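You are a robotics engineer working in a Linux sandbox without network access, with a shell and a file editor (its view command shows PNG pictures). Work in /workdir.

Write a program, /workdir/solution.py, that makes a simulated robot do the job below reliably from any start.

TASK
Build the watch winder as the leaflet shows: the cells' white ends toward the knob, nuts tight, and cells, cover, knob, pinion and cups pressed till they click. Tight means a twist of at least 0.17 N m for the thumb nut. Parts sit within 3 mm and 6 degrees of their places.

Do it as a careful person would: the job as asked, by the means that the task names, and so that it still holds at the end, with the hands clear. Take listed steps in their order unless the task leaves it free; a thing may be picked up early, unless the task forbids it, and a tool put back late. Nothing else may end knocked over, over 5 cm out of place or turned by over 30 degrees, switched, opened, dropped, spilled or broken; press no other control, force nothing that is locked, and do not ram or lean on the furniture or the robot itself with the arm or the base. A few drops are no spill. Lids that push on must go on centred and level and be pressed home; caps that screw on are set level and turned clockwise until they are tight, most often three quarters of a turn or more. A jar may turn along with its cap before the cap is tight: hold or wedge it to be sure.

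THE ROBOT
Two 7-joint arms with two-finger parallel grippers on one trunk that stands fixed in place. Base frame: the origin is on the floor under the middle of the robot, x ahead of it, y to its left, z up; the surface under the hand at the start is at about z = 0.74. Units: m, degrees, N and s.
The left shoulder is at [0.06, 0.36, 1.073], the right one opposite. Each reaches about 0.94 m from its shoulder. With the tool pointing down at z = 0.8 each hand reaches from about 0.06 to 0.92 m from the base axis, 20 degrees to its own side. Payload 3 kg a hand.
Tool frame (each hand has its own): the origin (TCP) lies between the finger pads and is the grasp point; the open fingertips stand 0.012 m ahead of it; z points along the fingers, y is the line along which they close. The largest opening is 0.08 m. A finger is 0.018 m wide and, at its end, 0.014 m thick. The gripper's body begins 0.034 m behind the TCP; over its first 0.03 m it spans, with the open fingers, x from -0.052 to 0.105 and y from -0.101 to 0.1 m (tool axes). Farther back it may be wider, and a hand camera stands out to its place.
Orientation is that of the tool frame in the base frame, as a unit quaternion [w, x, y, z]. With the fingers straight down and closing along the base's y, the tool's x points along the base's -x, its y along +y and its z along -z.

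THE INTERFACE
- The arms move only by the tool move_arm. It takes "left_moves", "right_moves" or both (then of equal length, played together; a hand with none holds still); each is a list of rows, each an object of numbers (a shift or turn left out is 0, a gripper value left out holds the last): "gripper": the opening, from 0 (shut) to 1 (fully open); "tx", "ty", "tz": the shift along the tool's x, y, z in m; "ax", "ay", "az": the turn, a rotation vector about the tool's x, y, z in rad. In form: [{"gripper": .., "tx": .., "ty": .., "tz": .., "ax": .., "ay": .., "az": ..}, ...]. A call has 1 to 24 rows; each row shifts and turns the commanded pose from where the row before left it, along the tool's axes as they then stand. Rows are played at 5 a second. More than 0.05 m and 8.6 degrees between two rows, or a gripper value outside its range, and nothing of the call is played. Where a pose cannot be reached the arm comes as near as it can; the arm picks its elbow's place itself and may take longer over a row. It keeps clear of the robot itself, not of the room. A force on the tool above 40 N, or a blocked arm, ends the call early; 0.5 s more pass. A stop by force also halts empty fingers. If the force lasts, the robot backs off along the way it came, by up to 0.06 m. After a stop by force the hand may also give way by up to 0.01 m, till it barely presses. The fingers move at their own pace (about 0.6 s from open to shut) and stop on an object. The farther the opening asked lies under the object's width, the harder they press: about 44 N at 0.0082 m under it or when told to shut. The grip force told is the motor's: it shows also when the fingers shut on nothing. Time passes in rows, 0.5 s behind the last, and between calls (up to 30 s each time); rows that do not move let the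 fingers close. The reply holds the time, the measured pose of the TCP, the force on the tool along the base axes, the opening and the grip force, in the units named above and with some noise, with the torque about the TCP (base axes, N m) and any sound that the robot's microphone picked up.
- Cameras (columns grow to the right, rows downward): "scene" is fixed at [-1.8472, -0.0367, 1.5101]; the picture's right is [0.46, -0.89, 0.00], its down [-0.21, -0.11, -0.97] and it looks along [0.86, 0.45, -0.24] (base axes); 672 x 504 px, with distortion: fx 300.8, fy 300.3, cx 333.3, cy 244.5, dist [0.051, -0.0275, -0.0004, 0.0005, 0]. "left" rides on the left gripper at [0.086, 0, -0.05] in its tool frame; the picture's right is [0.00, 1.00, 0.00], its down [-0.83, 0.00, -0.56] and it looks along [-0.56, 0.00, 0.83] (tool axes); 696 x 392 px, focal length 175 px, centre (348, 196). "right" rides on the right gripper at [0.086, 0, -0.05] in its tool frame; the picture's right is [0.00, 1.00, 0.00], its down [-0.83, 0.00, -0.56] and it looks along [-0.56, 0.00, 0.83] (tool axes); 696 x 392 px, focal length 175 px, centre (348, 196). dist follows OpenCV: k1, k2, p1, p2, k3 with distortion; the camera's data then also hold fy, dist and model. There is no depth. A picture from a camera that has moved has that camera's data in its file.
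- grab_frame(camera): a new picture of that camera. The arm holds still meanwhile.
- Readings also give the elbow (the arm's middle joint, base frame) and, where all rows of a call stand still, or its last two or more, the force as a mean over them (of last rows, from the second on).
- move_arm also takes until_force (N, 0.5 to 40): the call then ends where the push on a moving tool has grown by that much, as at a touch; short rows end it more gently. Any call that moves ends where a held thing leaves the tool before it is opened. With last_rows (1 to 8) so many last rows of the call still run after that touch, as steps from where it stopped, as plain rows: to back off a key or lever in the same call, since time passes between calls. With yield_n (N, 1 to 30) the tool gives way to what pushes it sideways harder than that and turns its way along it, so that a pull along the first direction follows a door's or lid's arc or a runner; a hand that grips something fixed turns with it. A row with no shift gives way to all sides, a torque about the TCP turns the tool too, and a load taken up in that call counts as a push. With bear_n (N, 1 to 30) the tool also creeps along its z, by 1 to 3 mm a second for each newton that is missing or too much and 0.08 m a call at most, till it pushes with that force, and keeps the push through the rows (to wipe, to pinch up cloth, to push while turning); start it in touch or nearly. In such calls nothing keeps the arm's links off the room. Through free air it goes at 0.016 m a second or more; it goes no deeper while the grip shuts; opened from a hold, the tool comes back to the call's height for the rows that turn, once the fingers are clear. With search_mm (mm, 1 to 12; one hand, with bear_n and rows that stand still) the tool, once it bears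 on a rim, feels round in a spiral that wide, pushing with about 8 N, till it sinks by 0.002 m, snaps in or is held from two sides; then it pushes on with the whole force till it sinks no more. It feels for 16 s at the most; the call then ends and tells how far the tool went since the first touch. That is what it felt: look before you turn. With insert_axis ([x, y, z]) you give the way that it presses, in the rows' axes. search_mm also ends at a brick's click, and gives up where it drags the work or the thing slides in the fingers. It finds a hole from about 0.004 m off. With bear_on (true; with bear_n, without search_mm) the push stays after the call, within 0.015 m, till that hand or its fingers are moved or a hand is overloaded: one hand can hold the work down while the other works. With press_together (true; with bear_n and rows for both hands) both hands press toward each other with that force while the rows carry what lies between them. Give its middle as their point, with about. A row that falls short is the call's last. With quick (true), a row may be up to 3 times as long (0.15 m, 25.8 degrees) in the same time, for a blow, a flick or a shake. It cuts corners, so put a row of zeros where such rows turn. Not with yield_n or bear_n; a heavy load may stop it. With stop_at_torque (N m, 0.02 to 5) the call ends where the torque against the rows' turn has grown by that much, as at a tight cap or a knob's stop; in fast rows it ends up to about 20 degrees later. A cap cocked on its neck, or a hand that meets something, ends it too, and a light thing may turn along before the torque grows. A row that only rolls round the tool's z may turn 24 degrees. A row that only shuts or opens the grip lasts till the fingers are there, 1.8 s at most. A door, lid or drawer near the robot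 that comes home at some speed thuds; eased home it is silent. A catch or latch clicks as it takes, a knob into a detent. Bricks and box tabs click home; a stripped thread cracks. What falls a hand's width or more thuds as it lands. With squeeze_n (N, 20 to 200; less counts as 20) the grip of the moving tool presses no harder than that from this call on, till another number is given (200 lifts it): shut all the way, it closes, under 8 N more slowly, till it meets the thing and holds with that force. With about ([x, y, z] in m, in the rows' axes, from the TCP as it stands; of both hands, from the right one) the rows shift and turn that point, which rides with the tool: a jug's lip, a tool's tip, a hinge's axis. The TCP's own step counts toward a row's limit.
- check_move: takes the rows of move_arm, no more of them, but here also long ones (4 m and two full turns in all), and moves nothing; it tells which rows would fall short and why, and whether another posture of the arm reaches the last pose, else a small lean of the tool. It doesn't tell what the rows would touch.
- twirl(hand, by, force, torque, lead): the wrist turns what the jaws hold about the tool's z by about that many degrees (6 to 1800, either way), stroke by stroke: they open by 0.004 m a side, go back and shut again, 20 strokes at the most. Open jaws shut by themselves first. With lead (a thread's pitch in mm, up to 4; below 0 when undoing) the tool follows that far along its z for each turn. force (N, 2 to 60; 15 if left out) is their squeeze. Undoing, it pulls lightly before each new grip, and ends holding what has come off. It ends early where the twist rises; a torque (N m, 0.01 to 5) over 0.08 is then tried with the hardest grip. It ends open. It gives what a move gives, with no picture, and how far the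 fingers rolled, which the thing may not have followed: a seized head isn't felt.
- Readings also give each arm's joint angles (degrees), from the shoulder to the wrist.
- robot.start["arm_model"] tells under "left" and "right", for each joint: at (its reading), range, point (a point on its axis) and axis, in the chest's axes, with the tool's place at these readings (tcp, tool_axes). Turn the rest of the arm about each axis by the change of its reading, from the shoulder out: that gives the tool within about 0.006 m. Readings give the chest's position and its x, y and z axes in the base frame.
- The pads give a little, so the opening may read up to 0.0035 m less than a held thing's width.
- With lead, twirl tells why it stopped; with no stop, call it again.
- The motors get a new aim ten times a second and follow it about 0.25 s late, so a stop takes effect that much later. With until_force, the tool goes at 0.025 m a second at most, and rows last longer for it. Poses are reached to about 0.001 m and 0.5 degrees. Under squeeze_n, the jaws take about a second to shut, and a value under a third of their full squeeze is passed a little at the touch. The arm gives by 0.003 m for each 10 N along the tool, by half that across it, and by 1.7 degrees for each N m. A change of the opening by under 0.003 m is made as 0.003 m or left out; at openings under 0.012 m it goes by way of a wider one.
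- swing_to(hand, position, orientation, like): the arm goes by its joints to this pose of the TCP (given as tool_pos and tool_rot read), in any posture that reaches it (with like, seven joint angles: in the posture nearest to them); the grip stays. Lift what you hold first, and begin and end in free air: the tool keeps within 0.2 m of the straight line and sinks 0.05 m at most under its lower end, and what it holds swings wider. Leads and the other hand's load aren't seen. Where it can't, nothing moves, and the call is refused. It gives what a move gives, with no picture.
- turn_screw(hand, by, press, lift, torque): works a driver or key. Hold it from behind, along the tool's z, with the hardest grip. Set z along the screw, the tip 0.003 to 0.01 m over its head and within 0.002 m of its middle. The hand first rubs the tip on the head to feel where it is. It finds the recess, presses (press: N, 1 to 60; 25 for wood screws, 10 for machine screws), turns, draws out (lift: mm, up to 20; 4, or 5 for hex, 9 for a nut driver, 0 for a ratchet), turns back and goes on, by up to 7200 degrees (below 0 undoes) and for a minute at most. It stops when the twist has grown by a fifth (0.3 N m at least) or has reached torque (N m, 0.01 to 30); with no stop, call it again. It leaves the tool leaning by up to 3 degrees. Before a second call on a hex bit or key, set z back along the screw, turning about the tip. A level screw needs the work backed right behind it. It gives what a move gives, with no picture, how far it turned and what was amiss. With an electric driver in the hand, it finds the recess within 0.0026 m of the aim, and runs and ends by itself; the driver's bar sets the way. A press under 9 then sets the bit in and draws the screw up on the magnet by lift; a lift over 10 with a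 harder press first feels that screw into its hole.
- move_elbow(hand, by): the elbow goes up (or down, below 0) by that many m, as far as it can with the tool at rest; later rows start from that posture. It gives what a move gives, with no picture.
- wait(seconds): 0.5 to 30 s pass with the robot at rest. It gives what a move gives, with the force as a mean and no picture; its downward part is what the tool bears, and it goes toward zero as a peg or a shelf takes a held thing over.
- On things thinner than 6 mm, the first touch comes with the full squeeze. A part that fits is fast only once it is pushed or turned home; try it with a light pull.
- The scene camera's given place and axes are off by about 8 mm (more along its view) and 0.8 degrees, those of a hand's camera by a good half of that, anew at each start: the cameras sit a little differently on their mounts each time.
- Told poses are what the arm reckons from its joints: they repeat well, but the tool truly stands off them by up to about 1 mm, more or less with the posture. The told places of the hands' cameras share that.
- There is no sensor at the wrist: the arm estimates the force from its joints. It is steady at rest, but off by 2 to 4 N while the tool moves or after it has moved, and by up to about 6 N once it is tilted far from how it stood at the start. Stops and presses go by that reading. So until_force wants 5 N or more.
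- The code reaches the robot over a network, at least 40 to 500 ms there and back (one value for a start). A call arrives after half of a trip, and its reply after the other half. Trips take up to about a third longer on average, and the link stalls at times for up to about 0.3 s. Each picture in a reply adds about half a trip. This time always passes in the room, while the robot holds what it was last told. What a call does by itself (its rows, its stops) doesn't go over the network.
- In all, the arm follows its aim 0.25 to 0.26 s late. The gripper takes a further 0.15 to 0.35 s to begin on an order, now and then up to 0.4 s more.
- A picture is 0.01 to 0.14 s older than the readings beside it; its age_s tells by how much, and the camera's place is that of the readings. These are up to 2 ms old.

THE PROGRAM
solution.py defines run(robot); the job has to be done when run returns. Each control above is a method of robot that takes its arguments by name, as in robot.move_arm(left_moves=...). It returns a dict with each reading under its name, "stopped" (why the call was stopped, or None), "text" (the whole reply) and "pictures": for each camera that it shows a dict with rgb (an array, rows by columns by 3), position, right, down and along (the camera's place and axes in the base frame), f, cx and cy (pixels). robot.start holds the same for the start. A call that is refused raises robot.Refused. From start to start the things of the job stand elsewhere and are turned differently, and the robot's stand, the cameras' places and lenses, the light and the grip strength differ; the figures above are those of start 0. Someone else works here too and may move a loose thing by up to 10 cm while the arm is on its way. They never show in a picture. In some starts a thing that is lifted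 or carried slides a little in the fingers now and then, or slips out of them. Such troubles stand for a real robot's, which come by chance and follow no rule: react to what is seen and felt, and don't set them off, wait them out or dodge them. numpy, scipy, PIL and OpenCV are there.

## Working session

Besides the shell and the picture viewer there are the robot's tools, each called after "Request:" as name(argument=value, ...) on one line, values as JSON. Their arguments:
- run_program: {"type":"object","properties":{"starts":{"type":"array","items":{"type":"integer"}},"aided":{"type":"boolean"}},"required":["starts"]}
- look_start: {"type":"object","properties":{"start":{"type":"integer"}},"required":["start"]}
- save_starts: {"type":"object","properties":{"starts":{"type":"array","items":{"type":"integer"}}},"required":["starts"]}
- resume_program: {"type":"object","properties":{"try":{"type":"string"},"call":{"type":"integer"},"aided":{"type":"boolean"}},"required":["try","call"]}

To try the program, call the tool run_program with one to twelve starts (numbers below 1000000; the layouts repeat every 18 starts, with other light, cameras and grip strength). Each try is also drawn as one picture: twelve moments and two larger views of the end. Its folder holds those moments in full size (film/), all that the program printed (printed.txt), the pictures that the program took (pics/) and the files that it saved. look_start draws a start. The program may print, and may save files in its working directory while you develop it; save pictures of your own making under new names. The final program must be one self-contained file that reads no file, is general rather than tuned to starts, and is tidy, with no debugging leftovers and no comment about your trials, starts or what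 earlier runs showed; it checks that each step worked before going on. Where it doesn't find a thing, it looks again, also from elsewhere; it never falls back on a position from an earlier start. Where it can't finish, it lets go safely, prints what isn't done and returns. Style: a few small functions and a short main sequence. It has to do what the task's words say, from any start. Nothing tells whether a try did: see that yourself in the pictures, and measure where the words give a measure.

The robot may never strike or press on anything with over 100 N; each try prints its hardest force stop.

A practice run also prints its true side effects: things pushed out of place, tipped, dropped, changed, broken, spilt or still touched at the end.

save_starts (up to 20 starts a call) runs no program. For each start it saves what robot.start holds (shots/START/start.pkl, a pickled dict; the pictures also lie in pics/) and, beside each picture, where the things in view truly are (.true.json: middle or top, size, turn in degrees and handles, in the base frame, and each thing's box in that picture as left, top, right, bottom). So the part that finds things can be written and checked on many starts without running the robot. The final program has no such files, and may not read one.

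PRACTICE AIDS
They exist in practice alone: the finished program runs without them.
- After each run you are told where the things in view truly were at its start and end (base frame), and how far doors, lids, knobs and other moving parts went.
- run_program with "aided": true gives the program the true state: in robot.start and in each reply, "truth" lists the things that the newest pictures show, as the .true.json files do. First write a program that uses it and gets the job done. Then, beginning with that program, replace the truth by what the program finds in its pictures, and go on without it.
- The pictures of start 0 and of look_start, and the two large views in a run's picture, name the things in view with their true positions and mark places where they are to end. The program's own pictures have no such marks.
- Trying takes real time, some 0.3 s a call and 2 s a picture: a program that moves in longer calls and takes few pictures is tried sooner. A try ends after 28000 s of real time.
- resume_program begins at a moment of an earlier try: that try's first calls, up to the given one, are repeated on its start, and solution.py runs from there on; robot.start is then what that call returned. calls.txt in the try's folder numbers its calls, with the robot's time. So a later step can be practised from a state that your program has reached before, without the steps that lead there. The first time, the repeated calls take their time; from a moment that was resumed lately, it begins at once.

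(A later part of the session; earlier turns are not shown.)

```bash
cd /workdir; cat src/d_arm.py src/e_bench.py
```

```text
# ---------------------------------------------------------------- the arms

def hand_pose(position, yaw, lean=(0, 0, 0)):
    """The tool pointing down at a yaw, then leaned by a rotation vector in degrees."""
    return pose(position, turn=Rotation.from_rotvec(lean, degrees=True).as_matrix() @ pose(yaw=yaw)[:3, :3] @ DOWN)


def lean_of(tool):
    axis = np.cross([0, 0, -1], tool[:3, 2])
    return unit(axis) * np.degrees(np.arctan2(np.linalg.norm(axis), -tool[2, 2]))


class Arm:
    """An arm with its gripper, its camera and the grasp in which it holds something."""

    def __init__(self, robot, name, side):
        self.robot, self.name, self.side = robot, name, side
        self.shoulder = np.array([0.06, 0.36 * side, 1.073])
        self.parking = hand_pose((0.35, 0.55 * side, 1.05), 0)
        self.mount, self.grasp, self.handled, self.clicked, self.stuck = np.eye(4), None, None, False, False
        self.read(robot.start)

    def read(self, reply):
        w, x, y, z = reply[f"{self.name}_tool_rot"]
        self.tool = pose(reply[f"{self.name}_tool_pos"], turn=Rotation.from_quat([x, y, z, w]).as_matrix())
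        self.opening, self.text = reply[f"{self.name}_grip_width"], reply.get("text", "")
        self.askew = abs(reply[f"{self.name}_joint angles"][2]) > 60 or abs(reply[f"{self.name}_joint angles"][4]) > 120
        self.clicked |= "snap" in self.text

    def call(self, control, **arguments):
        """Runs one of the robot's controls; tells whether nothing stopped the arm."""
        try:
            reply = control(**arguments)
        except self.robot.Refused as refusal:
            raise Trouble(f"the robot refused: {refusal}") from refusal
        self.read(reply)
        if self.grasp and ("left the tool" in self.text or self.opening < 3 * MM):
            self.handled, self.grasp = self.grasp.load, None
            raise Trouble(f"the {self.handled.kind.name} slipped out of the fingers")
        return not reply["stopped"]

    def easy_yaw(self, point):
        """The tool's yaw over a point with the last joint in the middle of its range."""
        return np.degrees(np.arctan2(point[1] - self.shoulder[1], point[0] - self.shoulder[0])) - 45 * self.side

    def wrist_turn(self, tool):
        return wrap(yaw_of(tool[:3, :3] @ DOWN) - self.easy_yaw(tool[:3, 3]))

    def strain(self, tool):
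        """How near a pose is to the limits of the wrist's turn and bend, the stretch and the way across the body; 1 is at them."""
        flange = tool[:3, 3] - 0.2104 * tool[:3, 2] - self.shoulder
        across, along = np.linalg.norm(np.cross(flange, tool[:3, 2])) - 0.088, flange @ tool[:3, 2]
        stretch = np.hypot(across, along)
        bend = np.degrees(np.arctan2(across, along) - np.arccos(min((stretch ** 2 + 0.0476) / (0.7856 * stretch), 1))) - 12
        turn = abs(self.wrist_turn(tool)) + 0.5 * np.linalg.norm(lean_of(tool))
        inward = unit((self.shoulder - tool[:3, 3])[:2]) @ tool[:2, 2]
        return np.maximum([turn / 152, (30 - bend) / 56, inward / 0.38, abs(stretch - 0.468) / 0.24, -self.side * tool[1, 3] / 0.26], 0)

    def path(self, start, target, step):
        """Poses on the straight way to the target, turning the way that the wrist allows."""
        ends = np.array([[*end[:3, 3], self.wrist_turn(end) + self.easy_yaw(end[:3, 3]), *lean_of(end)] for end in (start, target)])
        change = ends[1] - ends[0]
        count = int(max(np.linalg.norm(change[:3]) / step, (abs(change[3]) + np.linalg.norm(change[4:])) / 8)) + 1
        return [hand_pose(state[:3], state[3], state[4:]) for state in np.linspace(*ends, count + 1)]

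    def play(self, rows, **options):
        return self.call(self.robot.move_arm, **{f"{self.name}_moves": rows}, **options)

    def follow(self, stops, step=0.04, opening=None, **options):
        poses, rows = [self.tool], []
        for stop in stops:
            poses += self.path(poses[-1], stop, step)[1:]
        for before, after in zip(poses, poses[1:]):
            shift = np.linalg.inv(before) @ after
            values = [*shift[:3, 3], *Rotation.from_matrix(shift[:3, :3]).as_rotvec()]
            rows.append(dict(zip(("tx", "ty", "tz", "ax", "ay", "az"), map(float, values))))
        if opening is not None:
            rows[0]["gripper"] = opening / 0.08
        return all(self.play(rows[first:first + 24], **options) for first in range(0, len(rows), 24))

    def move(self, target, step=0.04, **options):
        return self.follow([target], step, **options)

    def is_at(self, target, slack):
        return abs(self.tool - target)[:3, 3].max() < slack and abs(self.tool - target).max() < 0.05

    def go(self, target, step=0.04):
        """A move through free air, which has to arrive."""
        if not (self.is_at(target, 3 * MM) or self.move(target, step) and self.is_at(target, 8 * MM)):
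            self.stuck = True
            raise Trouble(f"the {self.name} arm did not get where it was sent")

    def straighten(self):
        """Brings elbow and wrist back to their usual posture, at a place where the tool hardly has to swing for it."""
        ready, self.stuck = hand_pose(self.shoulder + (0.545, 0, 0), 0), False
        self.move(at_height(self.tool, max(self.tool[2, 3], TABLE + 0.2)))
        self.move(raised(ready, -0.04))
        self.call(self.robot.move_elbow, hand=self.name, by=0.3)
        self.call(self.robot.swing_to, hand=self.name, position=ready[:3, 3].tolist(), orientation=[0, 0, 1, 0], like=[0, 0, 0, 118, 0, 62, 0])

    def settle(self, target):
        """Corrects what the joints leave over at the target."""
        for _ in range(5):
            error = abs(self.tool - target)
            if (error[:3, 3] < (0.25 * MM, 0.25 * MM, 0.7 * MM)).all() and error.max() < 0.003 or not self.move(target):
                break

    def sink(self, *stops):
        """Goes down slowly where something unseen might be met; a touch ends it."""
        self.follow(stops, step=5 * MM, until_force=8)
        if self.tool[2, 3] > stops[-1][2, 3] + 2.5 * MM:
            raise Trouble(f"the {self.name} hand met something on its way down")

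    def press(self, goal, force=6):
        """Goes down toward the goal till something bears with the force; returns the height that is left."""
        self.move(raised(goal, -(1 + force * 0.6) * MM), step=2 * MM, until_force=force)
        return self.tool[2, 3] - goal[2, 3]

    def wiggle(self, goal, search=3):
        """Feels round for the way into a hole; returns the height that is left."""
        self.play([{}] * 6, bear_n=8, search_mm=search)
        return self.tool[2, 3] - goal[2, 3]

    def grip(self, opening):
        self.play([{"gripper": opening / 0.08}], squeeze_n=200)

    def lift(self, height=0.03):
        target = raised(self.tool, height)
        if not self.move(target, step=10 * MM):
            self.go(target, step=4 * MM)

    def let_go(self):
        self.grasp = None
        self.grip(min(self.opening + 7 * MM, 0.08))
        self.lift()

    def look(self):
        return View(self.robot.grab_frame(camera=self.name)["pictures"][self.name], self)


# ---------------------------------------------------------------- the bench and the ways over it

TRAVEL = TABLE + 0.15
SCATTER = [(0, 0), *circle(16 * MM)[::4], *circle(32 * MM)[::2]]
BEYOND_DOUBT = 70  # evidence that chance does not give in three close views


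class Bench:
    """The arms and what is known of the table and the things on it."""

    def __init__(self, robot):
        self.arms = [Arm(robot, "left", 1), Arm(robot, "right", -1)]
        self.table = self.leaflet = self.base = self.last_grasp = None
        self.rests, self.loose, self.done, self.shunned, self.failed = [], [], [], [], []
        self.surveys, self.stocked = 0, False

    def seated(self):
        return [Thing(seat.kind, seat.on(self.base.pose)) for seat in self.done]

    def things(self, but=None):
        return [thing for thing in (self.leaflet, self.base, *self.rests, *self.seated(), *self.loose) if thing and thing is not but]

    def without(self, *things):
        """The bench as it would be with these loose things gone."""
        cleared = copy(self)
        cleared.loose = [thing for thing in self.loose if thing not in things]
        return cleared

    def parts(self, kind):
        return [thing for thing in self.loose if thing.kind.upright is kind]

    def missing(self, kind):
        return sum(seat.kind is kind for seat in SEATS[len(self.done):]) - len(self.parts(kind))

    def claimed(self, but=None):
        """The things that leave no room for another one."""
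        return [thing for thing in self.things(but) if thing.kind is not BRIDGE_REST]

    def goal(self, grasp, seat):
        """The tool's pose when a grasped part lies in its seat."""
        return seat.on(self.base.pose) @ grasp.offset

    def loads(self):
        return [Thing(arm.grasp.thing.kind, arm.grasp.load.pose, 2 * MM) for arm in self.arms if arm.grasp]

    def chart(self, views, *bounds):
        return Chart(views, self.table, [self.leaflet, *self.loads()], *bounds)

    def allows(self, arm, tool, opening=0.08, but=None, limit=1.0, margin=3 * MM):
        """Whether the arm reaches the pose with its hand clear of the table and of all things but one."""
        hand = [Thing(kind, tool) for kind in (hand_shape(round(opening / MM)), HOUSING)]
        fingers, housing = (carry(tool, piece.kind.corners)[:, 2].min() - TABLE for piece in hand)
        return (arm.strain(tool).max() < limit and fingers > -1 * MM and housing > 2.5 * MM
                and not any(piece.touches(thing, margin) for piece in hand for thing in self.things(but)))

    def over(self, arm, tool):
        """The pose raised for crossing the table. A load goes low, so that it cannot fall far, and rises near the base."""
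        if not arm.grasp:
            return at_height(tool, max(tool[2, 3], TRAVEL))
        points = carry(tool, np.vstack([carry(np.linalg.inv(arm.grasp.offset), arm.grasp.thing.kind.cloud), HOUSING.cloud]))
        top = max(thing.place[2] + thing.kind.height for thing in (self.base, *self.seated()))
        floor = np.interp(np.linalg.norm((points - self.base.place)[:, :2], axis=1) - BASE.size, (0, 0.06), (top + 0.012, TABLE + 0.05))
        return raised(tool, max(0, (floor - points[:, 2]).max()))

    def travel(self, arm, target, opening=None):
        """Takes the hand up, across and down to the target, with the other arm out of the way."""
        for other in self.arms:
            if other is not arm and target is not arm.parking and apart(other.tool, other.parking) > 0.02:
                self.travel(other, other.parking)
        if arm.stuck or arm.askew and not arm.grasp:
            arm.straighten()
        arm.go(self.over(arm, arm.tool))
        for detour in ([], [pose((0.55 - tool[0, 3], 0, 0)) @ tool for tool in (arm.tool, target)]):
            stops = [at_height(arm.tool, TABLE) if arm.grasp else arm.tool, *detour, target]
            way = [self.over(arm, tool) for start, end in zip(stops, stops[1:]) for tool in arm.path(start, end, 0.04)[1:]]
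            if all(self.allows(arm, tool, limit=1.03) for tool in way[:-1]):
                break
        if not arm.follow(way, 0.022 if arm.grasp else 0.048, opening):
            raise Trouble(f"the {arm.name} arm met something on its way")
        arm.go(way[-1])
        if target[2, 3] < way[-1][2, 3] - 5 * MM:
            arm.sink(target)
        arm.go(target)

    def park(self):
        for arm in self.arms:
            self.travel(arm, arm.parking)


# ---------------------------------------------------------------- looking round

def look_from(bench, arm, tools):
    views = []
    for tool in tools:
        if bench.allows(arm, tool, margin=15 * MM):
            bench.travel(arm, bench.over(arm, tool), opening=0.08)
            if tool[2, 3] < TRAVEL:
                arm.move(tool, step=5 * MM, until_force=8)
            views.append(arm.look())
    return views


def sweep(bench, arm, rows):
    """Views of the arm's half of the table, leaning back for its near edge; each survey takes them from other places."""
    shift = (0, 0.05, -0.04)[bench.surveys % 3]
    return look_from(bench, arm, [hand_pose((x, (y + shift) * arm.side, TABLE + 0.19), 0, (0, 15 * (x < 0.5), 0))
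                                  for k, x in enumerate(rows) for y in (0.42, 0.14)[::(-1) ** k]])


def calibrate(bench, arm, marks):
    """Fits the camera's mount to views of large things from several sides."""
    outward = np.append((bench.base.place - arm.shoulder)[:2], 0)
    stretch, outward = min(np.linalg.norm(outward), 0.74), unit(outward)
    yaw, lean = arm.easy_yaw(bench.base.place) + 45 * arm.side, 20 * np.cross((0, 0, 1), outward)
    plans = [[at_height(hand_pose(arm.shoulder + outward * (stretch - back - more), yaw + turn, lean * leaned), TRAVEL)
              for more, turn, leaned in ((0, -90, 0), (0, 0, 0), (0, 90, 0), (0.08, 0, 0), (0.05, 0, 1))]
             for back in np.arange(0, 0.3, 0.02)]
    views = look_from(bench, arm, max(plans, key=lambda tools: sum(bench.allows(arm, tool, margin=15 * MM) for tool in tools)))
    if len(views) < 3:
        raise Trouble(f"the {arm.name} camera gets too few views of the base")
    for reaches in ((16, 12, 8), (10, 6, 4), (8, 5, 3), (5, 3, 2, 1.5)):
        agreement = refine(marks, views, (5, 5, 0, 0, 0, 3), marks, reaches, mount_play=(5, 5, 5, 1, 1, 1))
    if agreement < 0.4:
        arm.mount = np.eye(4)
        raise Trouble(f"the {arm.name} camera's pictures do not agree")


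def locate_base(bench, views):
    """Measures the base anew, and searches the same views for it if it seems to have been moved; returns by how much."""
    trials, blockers = [Thing(BASE_IN_DETAIL, bench.base.pose)], [*bench.seated(), *bench.loose, *bench.loads()]
    ratings = [measure(trials[0], views, blockers, (8, 4, 2, 1.5))]
    if ratings[0] < 0.5:
        for found in bench.chart(views).find(BASE, [bench.leaflet], 1, least=0.08):
            trials.append(Thing(BASE_IN_DETAIL, found.pose @ pose(yaw=180 * (found.pose[:3, 0] @ bench.base.pose[:3, 0] < 0))))
            ratings.append(measure(trials[1], views, bench.loads()) - 0.05)
    if max(ratings) < 0.35:
        raise Trouble("the base is not where it was")
    before, bench.base.pose = bench.base.pose, trials[np.argmax(ratings)].pose
    return apart(before, bench.base.pose)


def guess(bench, views, kind, *bounds):
    """Ratings and fits of a kind wherever the views show no known thing, the best first."""
    known = bench.claimed() if kind is BRIDGE else bench.things()
    return sorted(Chart(views, bench.table, known, *bounds).guesses(kind, known), key=lambda pair: -pair[0]) if views else []


def guess_on_top(bench, views, thing):
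    """Ratings and fits of a part on the large things near its supposed place, level or aslant; clutter there lowers the ratings."""
    kind, known = thing.kind.upright, bench.things()
    supports = [other for other in known if other.kind in SUPPORTS and other.touches(Thing(kind, at_height(thing.pose, other.place[2])), 0.045)]
    others = [other for other in known if other not in supports]
    chart = Chart(views, bench.table, others, *around(thing, 0.045))
    for level in [other.place[2] + other.kind.solids[0].corners[-1, 2] - TABLE for other in supports]:
        spots = [spot for posture in kind.postures for rim in (0, 4) for _, spot in chart.matches(posture, others, 1 + (rim == 0), level, rim)]
        spots += [Thing(kind, pose((*thing.place[:2] + offset, TABLE + level))) for offset in SCATTER if kind.round]
        for trial in [trial for spot in spots for trial in turns_of(spot.kind, spot.pose)]:
            refine([trial], views, (4, 4, 2, 4, 4, 0 if trial.kind.round else 10), known, (12, 8, 5, 3) if kind.size > 0.03 else (8, 5, 3))
            refine([trial], views, (3, 3, 3, 8, 8, 0 if trial.kind.round else 5), known, (5, 3, 2, 1.5))
            if (any(trial.touches(other, 3 * MM) for other in supports) and not any(trial.touches(other, -3 * MM) for other in known)
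                    and carry(trial.pose, trial.kind.corners)[:, 2].min() > TABLE - 3 * MM):
                yield evidence(trial, views, known) - 40, trial


def around(thing, reach):
    return thing.place[:2] - thing.kind.size - reach, thing.place[:2] + thing.kind.size + reach


def look_round(bench, thing):
    """Close views of a thing from three sides."""
    arm = min(bench.arms, key=lambda arm: arm.strain(hand_pose(thing.place, arm.easy_yaw(thing.place))).max())
    inward, views = unit((arm.shoulder - thing.place) * (1, 1, 0)), []
    for turn in (-100, 0, 100):
        tools = [at_height(hand_pose(thing.place + inward * back, arm.easy_yaw(thing.place) + turn), TABLE + height)
                 for height in (0.07, 0.11, 0.16) for back in (0, 0.04, 0.08, 0.12)]
        views += look_from(bench, arm, [tool for tool in tools if bench.allows(arm, tool, margin=15 * MM)][:1])
    return views


def inspect(bench, places):
    """Looks closely for a part at up to four of the places, till it is seen beyond doubt, and notes how it lies."""
    tried, fits = [], [(0, None)]
    for thing in places:
        if len(tried) < 4 and all(apart(thing.pose, other.pose) > 0.04 for other in tried) and max(fit[0] for fit in fits) < BEYOND_DOUBT:
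            tried.append(thing)
            views = look_round(bench, thing)
            bench.loose = [other for other in bench.loose if other is not thing]
            fits += guess(bench, views, thing.kind.upright, *around(thing, 0.045))
            if views and max(fit[0] for fit in fits) < BEYOND_DOUBT:
                fits += guess_on_top(bench, views, thing)
    bench.loose += filter(None, [max(fits, key=lambda fit: fit[0])[1]])


def recover(bench, views, kind):
    """Seeks a missing part where it was last handled, and then where the views make it likeliest."""
    handled = [arm.handled for arm in bench.arms if arm.handled and arm.handled.kind.upright is kind and arm.handled not in bench.loose]
    inspect(bench, handled + [part for _, part in guess(bench, views, kind)])


def take_stock(bench, views, kinds):
    """Finds the table, the leaflet, the base, the rests and the parts of the given kinds afresh, large things first."""
    bench.table, bench.leaflet = Chart(views, high=(1.2, 0.64)).table()
    chart = bench.chart(views)
    found = chart.find(BASE, [bench.leaflet], 1, least=0.08)
    if not found:
        raise Trouble("the base is not to be seen")
    bench.base, bench.loose = found[0], []
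    turn_to_front(bench.base, views)
    bench.rests = chart.find(CELL_REST, [bench.leaflet, bench.base], 1)
    for kind in kinds:
        bench.loose += chart.find(kind, bench.claimed(), bench.missing(kind))
    bench.rests += [Thing(BRIDGE_REST, at_height(bridge.pose, TABLE)) for bridge in bench.parts(BRIDGE)]


def update_stock(bench, views):
    chart = bench.chart(views)
    locate_base(bench, views)
    bench.rests = [rest for rest in bench.rests if rest.kind is BRIDGE_REST]
    for thing in bench.loose + bench.rests:
        track(bench, thing, chart.nearest(thing))
    bench.rests += chart.find(CELL_REST, [bench.leaflet, bench.base], 1)


def survey(bench):
    """Looks over the whole table: the near half first, which tells where the leaflet stands."""
    bench.surveys += 1
    views = [view for arm in bench.arms for view in sweep(bench, arm, (0.4, 0.58))]
    if not bench.stocked:
        bench.table, bench.leaflet = Chart(views, high=(1.2, 0.64)).table()
    views += [view for arm in bench.arms[::-1] for view in sweep(bench, arm, (0.71, 0.82))]
    if bench.stocked:
        update_stock(bench, views)
    else:
        take_stock(bench, views, (BRIDGE, CUP, LARGE_GEAR))
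        for arm in bench.arms:
            calibrate(bench, arm, [bench.base, *bench.loose])
        take_stock(bench, views, PARTS)
        bench.stocked = True
    for kind in PARTS:
        for _ in range(bench.missing(kind)):
            recover(bench, views, kind)


def track(bench, thing, views):
    """Measures a loose thing anew unless it is hidden, and searches round its place if it seems to have been moved."""
    others, trial = [*bench.things(but=thing), *bench.loads()], Thing(thing.kind, thing.pose)
    if sum(len(outline(thing, view, others)[0]) for view in views) < 25:
        return
    agreement = measure(trial, views, others)
    if agreement < 0.5:
        for found in bench.chart(views, *around(thing, 0.125)).find(thing.kind, bench.claimed(but=thing), 1):
            if measure(found, views, others) > agreement + 0.1:
                trial, agreement = found, 1
    if agreement > 0.3:
        thing.pose = pose(trial.place, turn=thing.pose[:3, :3]) if thing.kind.round and not thing.perched else trial.pose


def update_around(bench, view, place):
    for thing in bench.loose:
        if np.linalg.norm(thing.place - place) < 0.14 and view.frames(view.project(thing.place), 10):
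            track(bench, thing, [view])
```

```bash
cd /workdir; cat src/f_plans.py src/g_steps.py
```

```text
# ---------------------------------------------------------------- choosing grasps and places

SLANTS = list(itertools.product((0, 6.5, -6.5), (0, 15, -15, 30, -30), (0, 10, -10, 20, -20, 30, -30, 42, -42, 52, -52)))
LEANS = (-35, 52)  # as far as the hand can lean either way with the fingertips at the table
DRAGGED = (box(224, 110, 0, 40), box(20, 40, 0, 40, 0, -57))


@dataclass(eq=False)
class Grasp:
    """An arm's hold on a thing: the tool's pose in the thing's frame and the width between the pads."""

    arm: Arm
    thing: Thing
    offset: np.ndarray
    width: float
    level: bool = False  # the hand takes a sloping thing as if it lay level
    sag: float = 9 * MM  # how far the thing may have slid down in the fingers

    @property
    def tool(self):
        return (levelled(self.thing.pose) if self.level else self.thing.pose) @ self.offset

    @property
    def load(self):
        return Thing(self.thing.kind, self.arm.tool @ np.linalg.inv(self.offset))


def effort(arm, tool):
    return (arm.strain(tool) ** 4).sum() + 5 * abs(tool[2, 1]) + 0.3 * (apart(arm.tool, arm.parking) < 0.02)


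def leaned(place, yaw, lean, aside=0):
    """A tool moved aside along its x and leaned about its closing axis, raised so that the fingers' corners come no lower."""
    turn = np.radians(lean)
    lift = (12 * np.cos(turn) + 9 * abs(np.sin(turn)) - 12) * MM
    return raised(hand_pose(np.array(place) * MM, yaw) @ twist((aside * MM, 0, 0, 0, turn, 0)), lift)


def grasps(bench, thing, slants=((0, 0, 0),)):
    """The grasps that reach the thing, are clear of all else and have not failed before, the square and easy ones first."""
    kind, grip = thing.kind, max(thing.kind.grip, 17.5 * thing.perched)
    for (aside, skew, lean), level in itertools.product(slants, (False, True) if 0.94 < thing.pose[2, 2] < 0.999 else (False,)):
        offsets = [leaned((0, kind.middle[1] / MM * (yaw % 180 == 0), grip), yaw + skew, lean, aside)
                   for yaw in range(0, 360, 15 if kind.round else 90)]
        choices = [Grasp(arm, thing, offset, kind.width(offset[:3, 1]), level) for arm in bench.arms for offset in offsets]
        for grasp in sorted(choices, key=lambda grasp: effort(grasp.arm, grasp.tool)):
            if (grasp.width < 0.065 and not any(alike(grasp.tool, tool, 0.4) for tool in bench.failed)
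                    and bench.allows(grasp.arm, grasp.tool, grasp.width + 10 * MM, but=thing)
                    and not Thing(HOUSING, grasp.tool).touches(thing, 3 * MM)):
                yield grasp


def seatings(bench, grasp, seat):
    """The turns of a grasped part at which the arm reaches its seat with the fingers across the base, easiest first."""
    tools = {turn: seat.on(bench.base.pose) @ pose(yaw=turn) @ grasp.offset for turn in range(0, 360, seat.kind.period or 15)}
    return sorted((effort(grasp.arm, tool), turn) for turn, tool in tools.items()
                  if grasp.arm.strain(tool).max() < 1 and (seat.kind in WATCHES or abs(tool[:3, 1] @ bench.base.pose[:3, 1]) > 0.999))


def direct_grasp(bench, parts, seat):
    """The easiest upright grasp that takes one of the parts to the seat, if there is one."""
    rated = [(effort(grasp.arm, grasp.tool) + cost, grasp)
             for part in parts if not (part.kind.tilt or part.perched)
             for grasp in grasps(bench, part) if not grasp.level for cost, _ in seatings(bench, grasp, seat)[:1]]
    return min(rated, key=lambda pair: pair[0])[1] if rated else None


def turning_grasps(bench, thing):
    """The grasps that lean toward a toppled thing's top, the widest turns first."""
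    kind = thing.kind
    aside = max(3, kind.corners[:, 1].max() / MM - 26)
    slants = [(-aside * np.sign(lean), 0, lean) for lean in (LEANS if kind.round or kind.long else (*LEANS, -20, 37))]
    return [grasp for grasp in grasps(bench, thing, slants)
            if kind.round or grasp.offset[1, 2] > 0.1 or kind.period == 180 and grasp.offset[1, 2] < -0.1]


def leads_on(bench, thing, seat):
    """Whether a grasp takes the thing a step further: toward upright, or to its seat."""
    return bool(turning_grasps(bench, thing) if thing.kind.tilt else direct_grasp(bench, [thing], seat))


def first_to_move(bench, thing):
    """The neighbour that keeps the hands from a thing; if none does, the thing itself."""
    nearest = sorted(bench.loose, key=lambda other: apart(other.pose, thing.pose))[:4]
    return next((other for k, other in enumerate(nearest) if any(grasps(bench.without(*nearest[:k + 1]), thing, SLANTS))), thing)


def free_spots(bench, thing, others):
    """Places on the table with room for the thing and the fingers, the nearest first."""
    spots = np.array(list(itertools.product(np.arange(0.3, 0.85, 0.015), np.arange(-0.55, 0.55, 0.015), [TABLE])))
    spots = spots[bench.table.holds(spots + (0, 0, 0.01), -thing.kind.size - 0.03)]
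    room = cKDTree(np.vstack([carry(other.pose, other.kind.cloud)[:, :2] for other in others])).query(spots[:, :2])[0]
    for other in others:
        room[other.kind.solids[0].holds(carry(np.linalg.inv(other.pose), spots), 5 * MM)] = 0
    shortfall = np.maximum(thing.kind.corners[:, 1].max() + 0.045 - room, 0)
    order = np.argsort(np.linalg.norm(spots - thing.place, axis=1) + 30 * shortfall)
    return spots[order[shortfall[order] < 0.03]]


def stopover(bench, grasp, seat=None, keep_clear=(), tipped=np.eye(4)):
    """A pose on the table to which the grasp can take its thing, and from which that can go to its seat."""
    arm, kind, cleared = grasp.arm, grasp.thing.kind, bench.without(grasp.thing)
    others = [*cleared.things(), *bench.shunned, *keep_clear]
    takers = [other for other in bench.arms if not seat or reaches_over(other, seat.on(bench.base.pose)[:3, 3])]
    for spot in free_spots(bench, grasp.thing, others):
        if any(reaches_over(other, spot, 0.9) for other in takers):
            places = [pose(spot, yaw) @ tipped for yaw in range(0, 360, 30)]
            for place in sorted(places, key=lambda place: effort(arm, place @ grasp.offset))[:8]:
                moved = settled(kind, place)
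                if (cleared.allows(arm, place @ grasp.offset, grasp.width + 10 * MM, limit=0.95, margin=8 * MM)
                        and not any(moved.touches(other, 15 * MM) for other in others)
                        and (not (seat or moved.kind.tall) or leads_on(cleared, moved, seat))):
                    return place
    return None


def slide_route(bench, thing):
    """A touch of the open fingertips on a long thing's top, and the straight slide that wins it the most room."""
    kind, others, best = thing.kind, bench.things(but=thing), (-1, None, None)
    room = cKDTree(np.vstack([carry(other.pose, other.kind.cloud)[:, :2] for other in others]))
    touches = [Grasp(arm, thing, leaned((0, 0, kind.height / MM + 12), yaw + kind.tilt / 2, lean), 0.052, level=True)
               for lean in (0, 20, -20, 35, -35) for arm in bench.arms for yaw in (90, 270)]
    for way in np.insert(circle(2), 2, 0, 1) @ levelled(thing.pose)[:3, :3].T:
        free = touches
        for length in np.arange(0, 0.3, 0.015):
            step = pose(way * length)
            moved = Thing(kind, step @ thing.pose)
            free = [touch for touch in free if bench.allows(touch.arm, step @ touch.tool, 0.062, but=thing)]
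            if not (free and bench.table.holds(moved.place + (0, 0, 0.01), -0.05)) or length and any(moved.touches(other, -1.5 * MM) for other in others):
                break
            rating = min(room.query(moved.place[:2])[0], 0.11) - 0.02 * length
            if length > 0.02 and rating > best[0]:
                best = rating, free[0], step
    return best[1:]


def turnover(bench, grasp):
    """A pose on the table at which the hand leans as far as it can the other way, and so stands its toppled thing up."""
    tipped = leaned((0, 0, 15), 0, LEANS[int(grasp.offset[2, 0] < 0)]) @ np.linalg.inv(grasp.offset)
    return stopover(bench, grasp, tipped=raised(tipped, max(0, -carry(tipped, grasp.thing.kind.corners)[:, 2].min())))


def reaches_over(arm, point, limit=0.99):
    return arm.strain(hand_pose(point + (0, 0, 0.02), arm.easy_yaw(point))).max() < limit


def workable(bench, base, spare=0.0):
    """Whether a base in this pose leaves an upright hand room and reach at each seat and at the bridge."""
    places = np.array([seat.on(base)[:3, 3] for seat in SEATS])
    feet = carry(np.linalg.inv(bench.leaflet.pose), places) * (1, 1, 0)
    hands = [thing.pose @ leaned((0, 0, BRIDGE.grip), 0, 0) for thing in bench.loose if thing.kind is BRIDGE]
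    return (not LEAFLET.solids[0].holds(feet, 0.077 + spare).any()
            and all(any(reaches_over(arm, place, 0.98 - spare / 0.24) for arm in bench.arms) for place in places)
            and not any(Thing(piece, hand).touches(Thing(BASE, base), 5 * MM + spare / 2)
                        for hand in hands for piece in (HOUSING, hand_shape(42))))


def base_route(bench):
    """Poses along which to slide the base to a workable place, and the loose things that lie in that way."""
    start, others = np.array([*bench.base.place[:2], yaw_of(bench.base.pose)]), bench.things(but=bench.base)
    points = np.vstack([carry(other.pose, other.kind.cloud) for other in others])
    owners = np.repeat(np.arange(len(others)), [len(other.kind.cloud) for other in others])
    near = (np.linalg.norm(points - bench.base.place, axis=1) < 0.35) & (points[:, 2] < TABLE + 0.04)
    points, owners, best = points[near], owners[near], (np.inf, None, None)
    for change in itertools.product(np.arange(-0.15, 0.01, 0.01), np.arange(-0.1, 0.11, 0.02), range(-90, 91, 10)):
        cost = np.linalg.norm(np.multiply(change, (1, 1, 0.0015)))
        if cost < best[0]:
            route = [pose((x, y, TABLE), yaw) for x, y, yaw in np.linspace(start, start + change, 9)[1:]]
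            swept = np.any([solid.holds(carry(np.linalg.inv(step), points), 8 * MM) for step in route for solid in DRAGGED], 0)
            in_way = [others[owner] for owner in set(owners[swept])]
            cost += sum(0.1 if thing in bench.loose and thing.kind is not BRIDGE else np.inf for thing in in_way)
            if cost < best[0] and workable(bench, route[-1], spare=0.012):
                best = cost, route, in_way
    if not best[1]:
        raise Trouble("there is no room to draw the base within reach")
    return best[1:]


def base_grasp(bench, route):
    """A grasp of the base, by the motor's pocket and the front edge, that can follow the route."""
    for lean, yaw, arm in itertools.product((0, 3, -3, 6, -6), (0, 180), bench.arms):
        offset = leaned((0, -23.5, BASE.grip + 6 - 12), yaw, lean) @ pose((0, 0, -6 * MM))
        if all(bench.allows(arm, step @ offset, 0.071, but=bench.base) for step in (bench.base.pose, *route)):
            return Grasp(arm, bench.base, offset, 0.0625)
    raise Trouble("no hand gets hold of the base")


# ---------------------------------------------------------------- taking and setting down

def approach(bench, grasp):
    """Looks at a thing twice on the way down to it; tells whether it lies as the grasp was chosen for."""
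    arm, thing, chosen, views = grasp.arm, grasp.thing, grasp.tool, []
    for height in (TRAVEL, chosen[2, 3] + 55 * MM):
        bench.travel(arm, at_height(grasp.tool, height), opening=grasp.width + 10 * MM)
        views.append(arm.look())
        update_around(bench, views[-1], thing.place)
        if not alike(chosen, grasp.tool):
            return False
    if measure(thing, views[-1:], bench.things(but=thing)) < 0.3:
        bench.loose.remove(thing)
        raise Trouble(f"the {thing.kind.name} is not where it was")
    if thing.kind in WATCHES and not turn_to_crown(thing, views):
        turn_to_crown(thing, views + look_round(bench, thing))
        bench.travel(arm, views[-1].tool, opening=grasp.width + 10 * MM)
    return alike(chosen, grasp.tool) and bench.allows(arm, grasp.tool, grasp.width + 10 * MM, but=thing, limit=1.03, margin=0)


def pick(bench, grasp):
    """Takes a thing up; tells whether it was there to be taken in that grasp."""
    arm, thing = grasp.arm, grasp.thing
    for other in bench.arms:
        other.handled = thing if other is arm else None
    if not approach(bench, grasp):
        return False
    bench.loose.remove(thing)
    bench.failed.append(grasp.tool)
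    arm.sink(raised(grasp.tool, 35 * MM), grasp.tool)
    arm.settle(grasp.tool)
    arm.grip(0)
    if not min(map(thing.kind.width, np.eye(3)[:2])) - 4.5 * MM < arm.opening < grasp.width + 2.5 * MM:
        arm.let_go()
        raise Trouble(f"the fingers did not close on the {thing.kind.name}")
    bench.failed.pop()
    held = np.linalg.inv(grasp.offset)
    held[[0, 2], 3] = carry(np.linalg.inv(arm.tool), thing.place)[[0, 2]]
    grasp.offset, arm.grasp = np.linalg.inv(held), grasp
    arm.lift(0.02)
    check_hold(grasp, arm.look())
    return True


def set_down(bench, grasp, place):
    arm, thing, goal = grasp.arm, grasp.thing, place @ grasp.offset
    bench.travel(arm, bench.over(arm, goal))
    update_around(bench, arm.look(), place[:3, 3])
    if any(Thing(thing.kind, place).touches(other, 5 * MM) for other in bench.things()):
        raise Trouble(f"the place for the {thing.kind.name} is taken")
    arm.move(raised(goal, -0.5 * MM), step=4 * MM, until_force=6)
    if arm.tool[2, 3] > goal[2, 3] + grasp.sag:
        grasp.sag = arm.tool[2, 3] - goal[2, 3] + 3 * MM
        bench.shunned.append(Thing(thing.kind, place))
        raise Trouble(f"the {thing.kind.name} met something on its way down")
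    arm.let_go()
    arm.handled = settled(thing.kind, place)
    bench.loose.append(arm.handled)


def relocate(bench, grasp, place):
    """Takes a thing up and sets it down elsewhere. One that lay awry is then looked at closely, unless it now stands on end."""
    if pick(bench, grasp):
        set_down(bench, grasp, place)
        if (grasp.thing.kind.tilt or grasp.thing.perched) and not grasp.arm.handled.kind.tall:
            inspect(bench, [grasp.arm.handled])


def slide(bench, thing):
    """Draws a long thing that no grasp reaches into the open, with the fingertips pressed on its top."""
    touch, way = slide_route(bench, thing) if thing.kind.long else (None, None)
    if not touch:
        raise Trouble(f"no hand can bring the {thing.kind.name} nearer")
    if approach(bench, touch):
        bench.loose.remove(thing)
        touch.arm.press(touch.tool)
        touch.arm.move(way @ touch.arm.tool, step=4 * MM, bear_n=14)
        touch.arm.lift()
        inspect(bench, [Thing(thing.kind, way @ thing.pose), thing])


def shift(bench, thing, seat=None, keep_clear=()):
    """Moves a thing to a free place on the table; if no hand gets at it, what is in the way goes first."""
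    first = first_to_move(bench, thing)
    for grasp in itertools.islice(grasps(bench, first, SLANTS), 4):
        place = stopover(bench, grasp, seat, keep_clear) if first is thing else stopover(bench, grasp, None, [first, *keep_clear])
        if place is not None:
            return relocate(bench, grasp, place)
    return slide(bench, thing)


def stand_up(bench, thing, seat):
    """Turns a toppled thing back by about a right angle."""
    for grasp in turning_grasps(bench, thing):
        place = turnover(bench, grasp)
        if place is not None:
            return relocate(bench, grasp, place)
    return shift(bench, thing, seat)


def take(bench, seat):
    """Takes up a part in a grasp that brings it to its seat, by way of other places if need be."""
    for _ in range(12):
        parts = bench.parts(seat.kind)
        if not parts:
            raise Trouble(f"the {seat.kind.name} is not to be seen")
        grasp = direct_grasp(bench, parts, seat)
        if not grasp:
            part = min(parts, key=lambda part: apart(part.pose, seat.on(bench.base.pose)))
            (stand_up if part.kind.tilt else shift)(bench, part, seat)
        elif pick(bench, grasp):
            return grasp
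    raise Trouble(f"the {seat.kind.name} could not be taken up")


def drag_base(bench, route):
    """Slides the base along the route by its motor pocket and its front edge."""
    grasp = base_grasp(bench, route)
    arm = grasp.arm
    for height in (TRAVEL, TABLE + 0.07):
        bench.travel(arm, at_height(grasp.tool, height), opening=grasp.width + 8.5 * MM)
        if locate_base(bench, [arm.look()]) > 10 * MM:
            return
    arm.settle(raised(grasp.tool, 35 * MM))
    if arm.press(raised(grasp.tool, 4 * MM)) > 0 and arm.wiggle(grasp.tool) > 4 * MM:
        raise Trouble("the finger did not find the motor's pocket")
    arm.move(at_height(arm.tool, grasp.tool[2, 3]))
    arm.grip(0)
    for step in route:
        if not arm.move(step @ grasp.offset, step=8 * MM):
            break
    bench.base.pose = at_height(levelled(grasp.load.pose), TABLE)
    arm.let_go()
    bench.travel(arm, at_height(arm.tool, TRAVEL))
    locate_base(bench, [arm.look()])


def bring_base_in_reach(bench):
    for _ in range(8):
        if workable(bench, bench.base.pose):
            return
        route, in_way = base_route(bench)
        if in_way:
            shift(bench, in_way[0], keep_clear=[Thing(BASE, step) for step in route])
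        else:
            drag_base(bench, route)
    raise Trouble("the base is still out of reach")


# ---------------------------------------------------------------- fitting

def aim(bench, grasp, seat):
    """Brings a held part down over its seat, measuring the base on the way."""
    arm = grasp.arm
    for _ in range(3):
        turns = seatings(bench, grasp, seat)
        if not turns:
            break
        grasp.offset, bench.last_grasp, arm.clicked = pose(yaw=turns[0][1]) @ grasp.offset, grasp, False
        bench.travel(arm, bench.over(arm, bench.goal(grasp, seat)))
        if locate_base(bench, [arm.look()]) < 6 * MM:
            arm.sink(raised(bench.goal(grasp, seat), (seat.guide + 12) * MM))
            view = arm.look()
            if check_hold(grasp, view) < 0.15:
                raise Trouble(f"the {seat.kind.name} sits askew in the fingers")
            if locate_base(bench, [view]) < 6 * MM:
                return
    raise Trouble(f"the {seat.kind.name} does not get to its seat")


def check_hold(grasp, view):
    """Makes up for a part having slid down in the fingers; returns how well it is seen there."""
    load = grasp.load
    slides = [(0, 0, -sunk) for sunk in np.arange(4, (load.kind.height - grasp.offset[2, 3]) / MM + 11, 4)]
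    agreement = best_fit(load, [view], (), (4, 2, 1.5), (0.4, 0.4, 4, 0, 0, 0), slides)
    sunk = grasp.load.place[2] - load.place[2]
    if sunk > 1.5 * MM:
        grasp.offset = raised(grasp.offset, sunk)
    return agreement


def insert(arm, seat, goal):
    """Feels a held part onto its guide and pushes it down; a nut is left on top of its thread."""
    hung = (seat.stop + 3) * MM
    for search in (3, 4, 5):
        arm.settle(raised(goal, (seat.guide + 3) * MM))
        height = arm.press(goal)
        if height > hung:
            height = arm.wiggle(goal, search)
        if height < hung:
            break
    else:
        raise Trouble(f"the {seat.kind.name} does not go in")
    if seat.kind is not NUT and (seat.click or height > 1.5 * MM) and not arm.clicked:
        arm.press(at_height(arm.tool, goal[2, 3]), 12 if seat.kind.shiny else 24)


def press_home(arm, seat, goal):
    """Presses a part with the shut fingertips till it clicks."""
    top = at_height(goal, TABLE + (seat.place[2] + seat.click + 12) * MM)
    arm.grip(0)
    arm.settle(raised(top, 12 * MM))
    if arm.press(top) < (seat.stop + 2) * MM:
        arm.press(top, 26)
    arm.lift()
    if not arm.clicked:
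        raise Trouble(f"the {seat.kind.name} does not click")


def screw_down(arm, goal):
    """Spins a nut down in strokes over the wrist's whole range, and tightens it by the twist."""
    roll, rows = 23.9, 11
    start = hand_pose(goal[:3, 3] + (0, 0, 1.5 * MM), arm.easy_yaw(goal[:3, 3]) + roll * rows / 2)
    arm.grasp = None
    for _ in range(8):
        arm.grip(0.03)
        arm.play([{"az": -np.radians(roll)}] * max(1, round((roll * rows / 2 - arm.wrist_turn(arm.tool)) / roll)))
        arm.move(start)
        arm.settle(start)
        arm.play([{"gripper": 0}] + [{"az": np.radians(roll), "tz": roll / 360 * MM}] * rows, squeeze_n=25)
    arm.grip(0.03)
    arm.play([{"az": -np.radians(roll)}] * 5)
    stops = 0
    for _ in range(5):
        arm.settle(hand_pose(start[:3, 3], arm.easy_yaw(goal[:3, 3])))
        arm.call(arm.robot.twirl, hand=arm.name, by=720, force=60, torque=0.25, lead=1)
        stops += "torque asked" in arm.text
        if stops == 2:
            return
    raise Trouble("the thumb nut does not come tight")


def seen_in_seat(bench, arm, seat):
    """The part that the arm's camera sees in or just over a seat, if there is one."""
    part = Thing(seat.kind, raised(seat.on(bench.base.pose), seat.stop / 3 * MM))
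    if refine([part], [arm.look()], (1, 1, 3, 0, 0, 0), [bench.base, *bench.seated()], (5, 3, 2, 1.5)) > 0.3:
        return part
    return None


def confirm(bench, arm, seat):
    """Looks whether a part that has been let go lies in its seat; one that stands high counts as loose again."""
    part = seen_in_seat(bench, arm, seat)
    if not part:
        raise Trouble(f"the {seat.kind.name} is not in its seat")
    if part.place[2] > TABLE + (seat.place[2] + 3.5) * MM:
        bench.loose.append(part)
        raise Trouble(f"the {seat.kind.name} stands too high")


def left_in_seat(bench, seat):
    """Whether an earlier attempt has left a missing part in its seat; the hand stays over it."""
    grasp = bench.last_grasp
    if not (grasp and bench.missing(seat.kind)):
        return False
    bench.travel(grasp.arm, raised(bench.goal(grasp, seat), (seat.stop + 40) * MM), opening=grasp.width + 10 * MM)
    locate_base(bench, [grasp.arm.look()])
    return grasp.arm.clicked or bool(seen_in_seat(bench, grasp.arm, seat))


def fit(bench, seat):
    """Takes a part, puts it in its seat and makes it fast."""
    if not left_in_seat(bench, seat):
        grasp = take(bench, seat)
        aim(bench, grasp, seat)
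        insert(grasp.arm, seat, bench.goal(grasp, seat))
    arm, goal = bench.last_grasp.arm, bench.goal(bench.last_grasp, seat)
    if seat.kind is NUT:
        screw_down(arm, goal)
    arm.let_go()
    if not seat.click:
        confirm(bench, arm, seat)
    elif not arm.clicked:
        press_home(arm, seat, goal)
    bench.done.append(seat)
    bench.last_grasp = None


# ---------------------------------------------------------------- the job

def free_hands(bench):
    """Sets down whatever a hand still holds."""
    for arm in bench.arms:
        if arm.grasp:
            place = stopover(bench, arm.grasp)
            if place is None:
                raise Trouble(f"there is no room to set the {arm.grasp.thing.kind.name} down")
            arm.lift()
            set_down(bench, arm.grasp, place)
            inspect(bench, [arm.handled])


def persist(bench, step, *arguments, attempts=8):
    """Runs a step with free hands; if it fails, again after a new look round."""
    for attempt in range(attempts):
        try:
            free_hands(bench)
            if attempt or not bench.surveys:
                survey(bench)
            return step(bench, *arguments)
        except (Trouble, ValueError, IndexError, cv2.error) as trouble:
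            print(f"Attempt {attempt + 1}: {trouble}.")
    raise Trouble("the attempts are used up")


def run(robot):
    bench = Bench(robot)
    try:
        persist(bench, bring_base_in_reach)
        for seat in SEATS:
            persist(bench, fit, seat)
        print("The watch winder is built.")
    except Trouble as trouble:
        print(f"Stopped: {trouble}. Not fitted: {', '.join(seat.kind.name for seat in SEATS[len(bench.done):])}.")
    try:
        persist(bench, Bench.park, attempts=3)
    except Trouble:
        print("The arms are not parked.")
```

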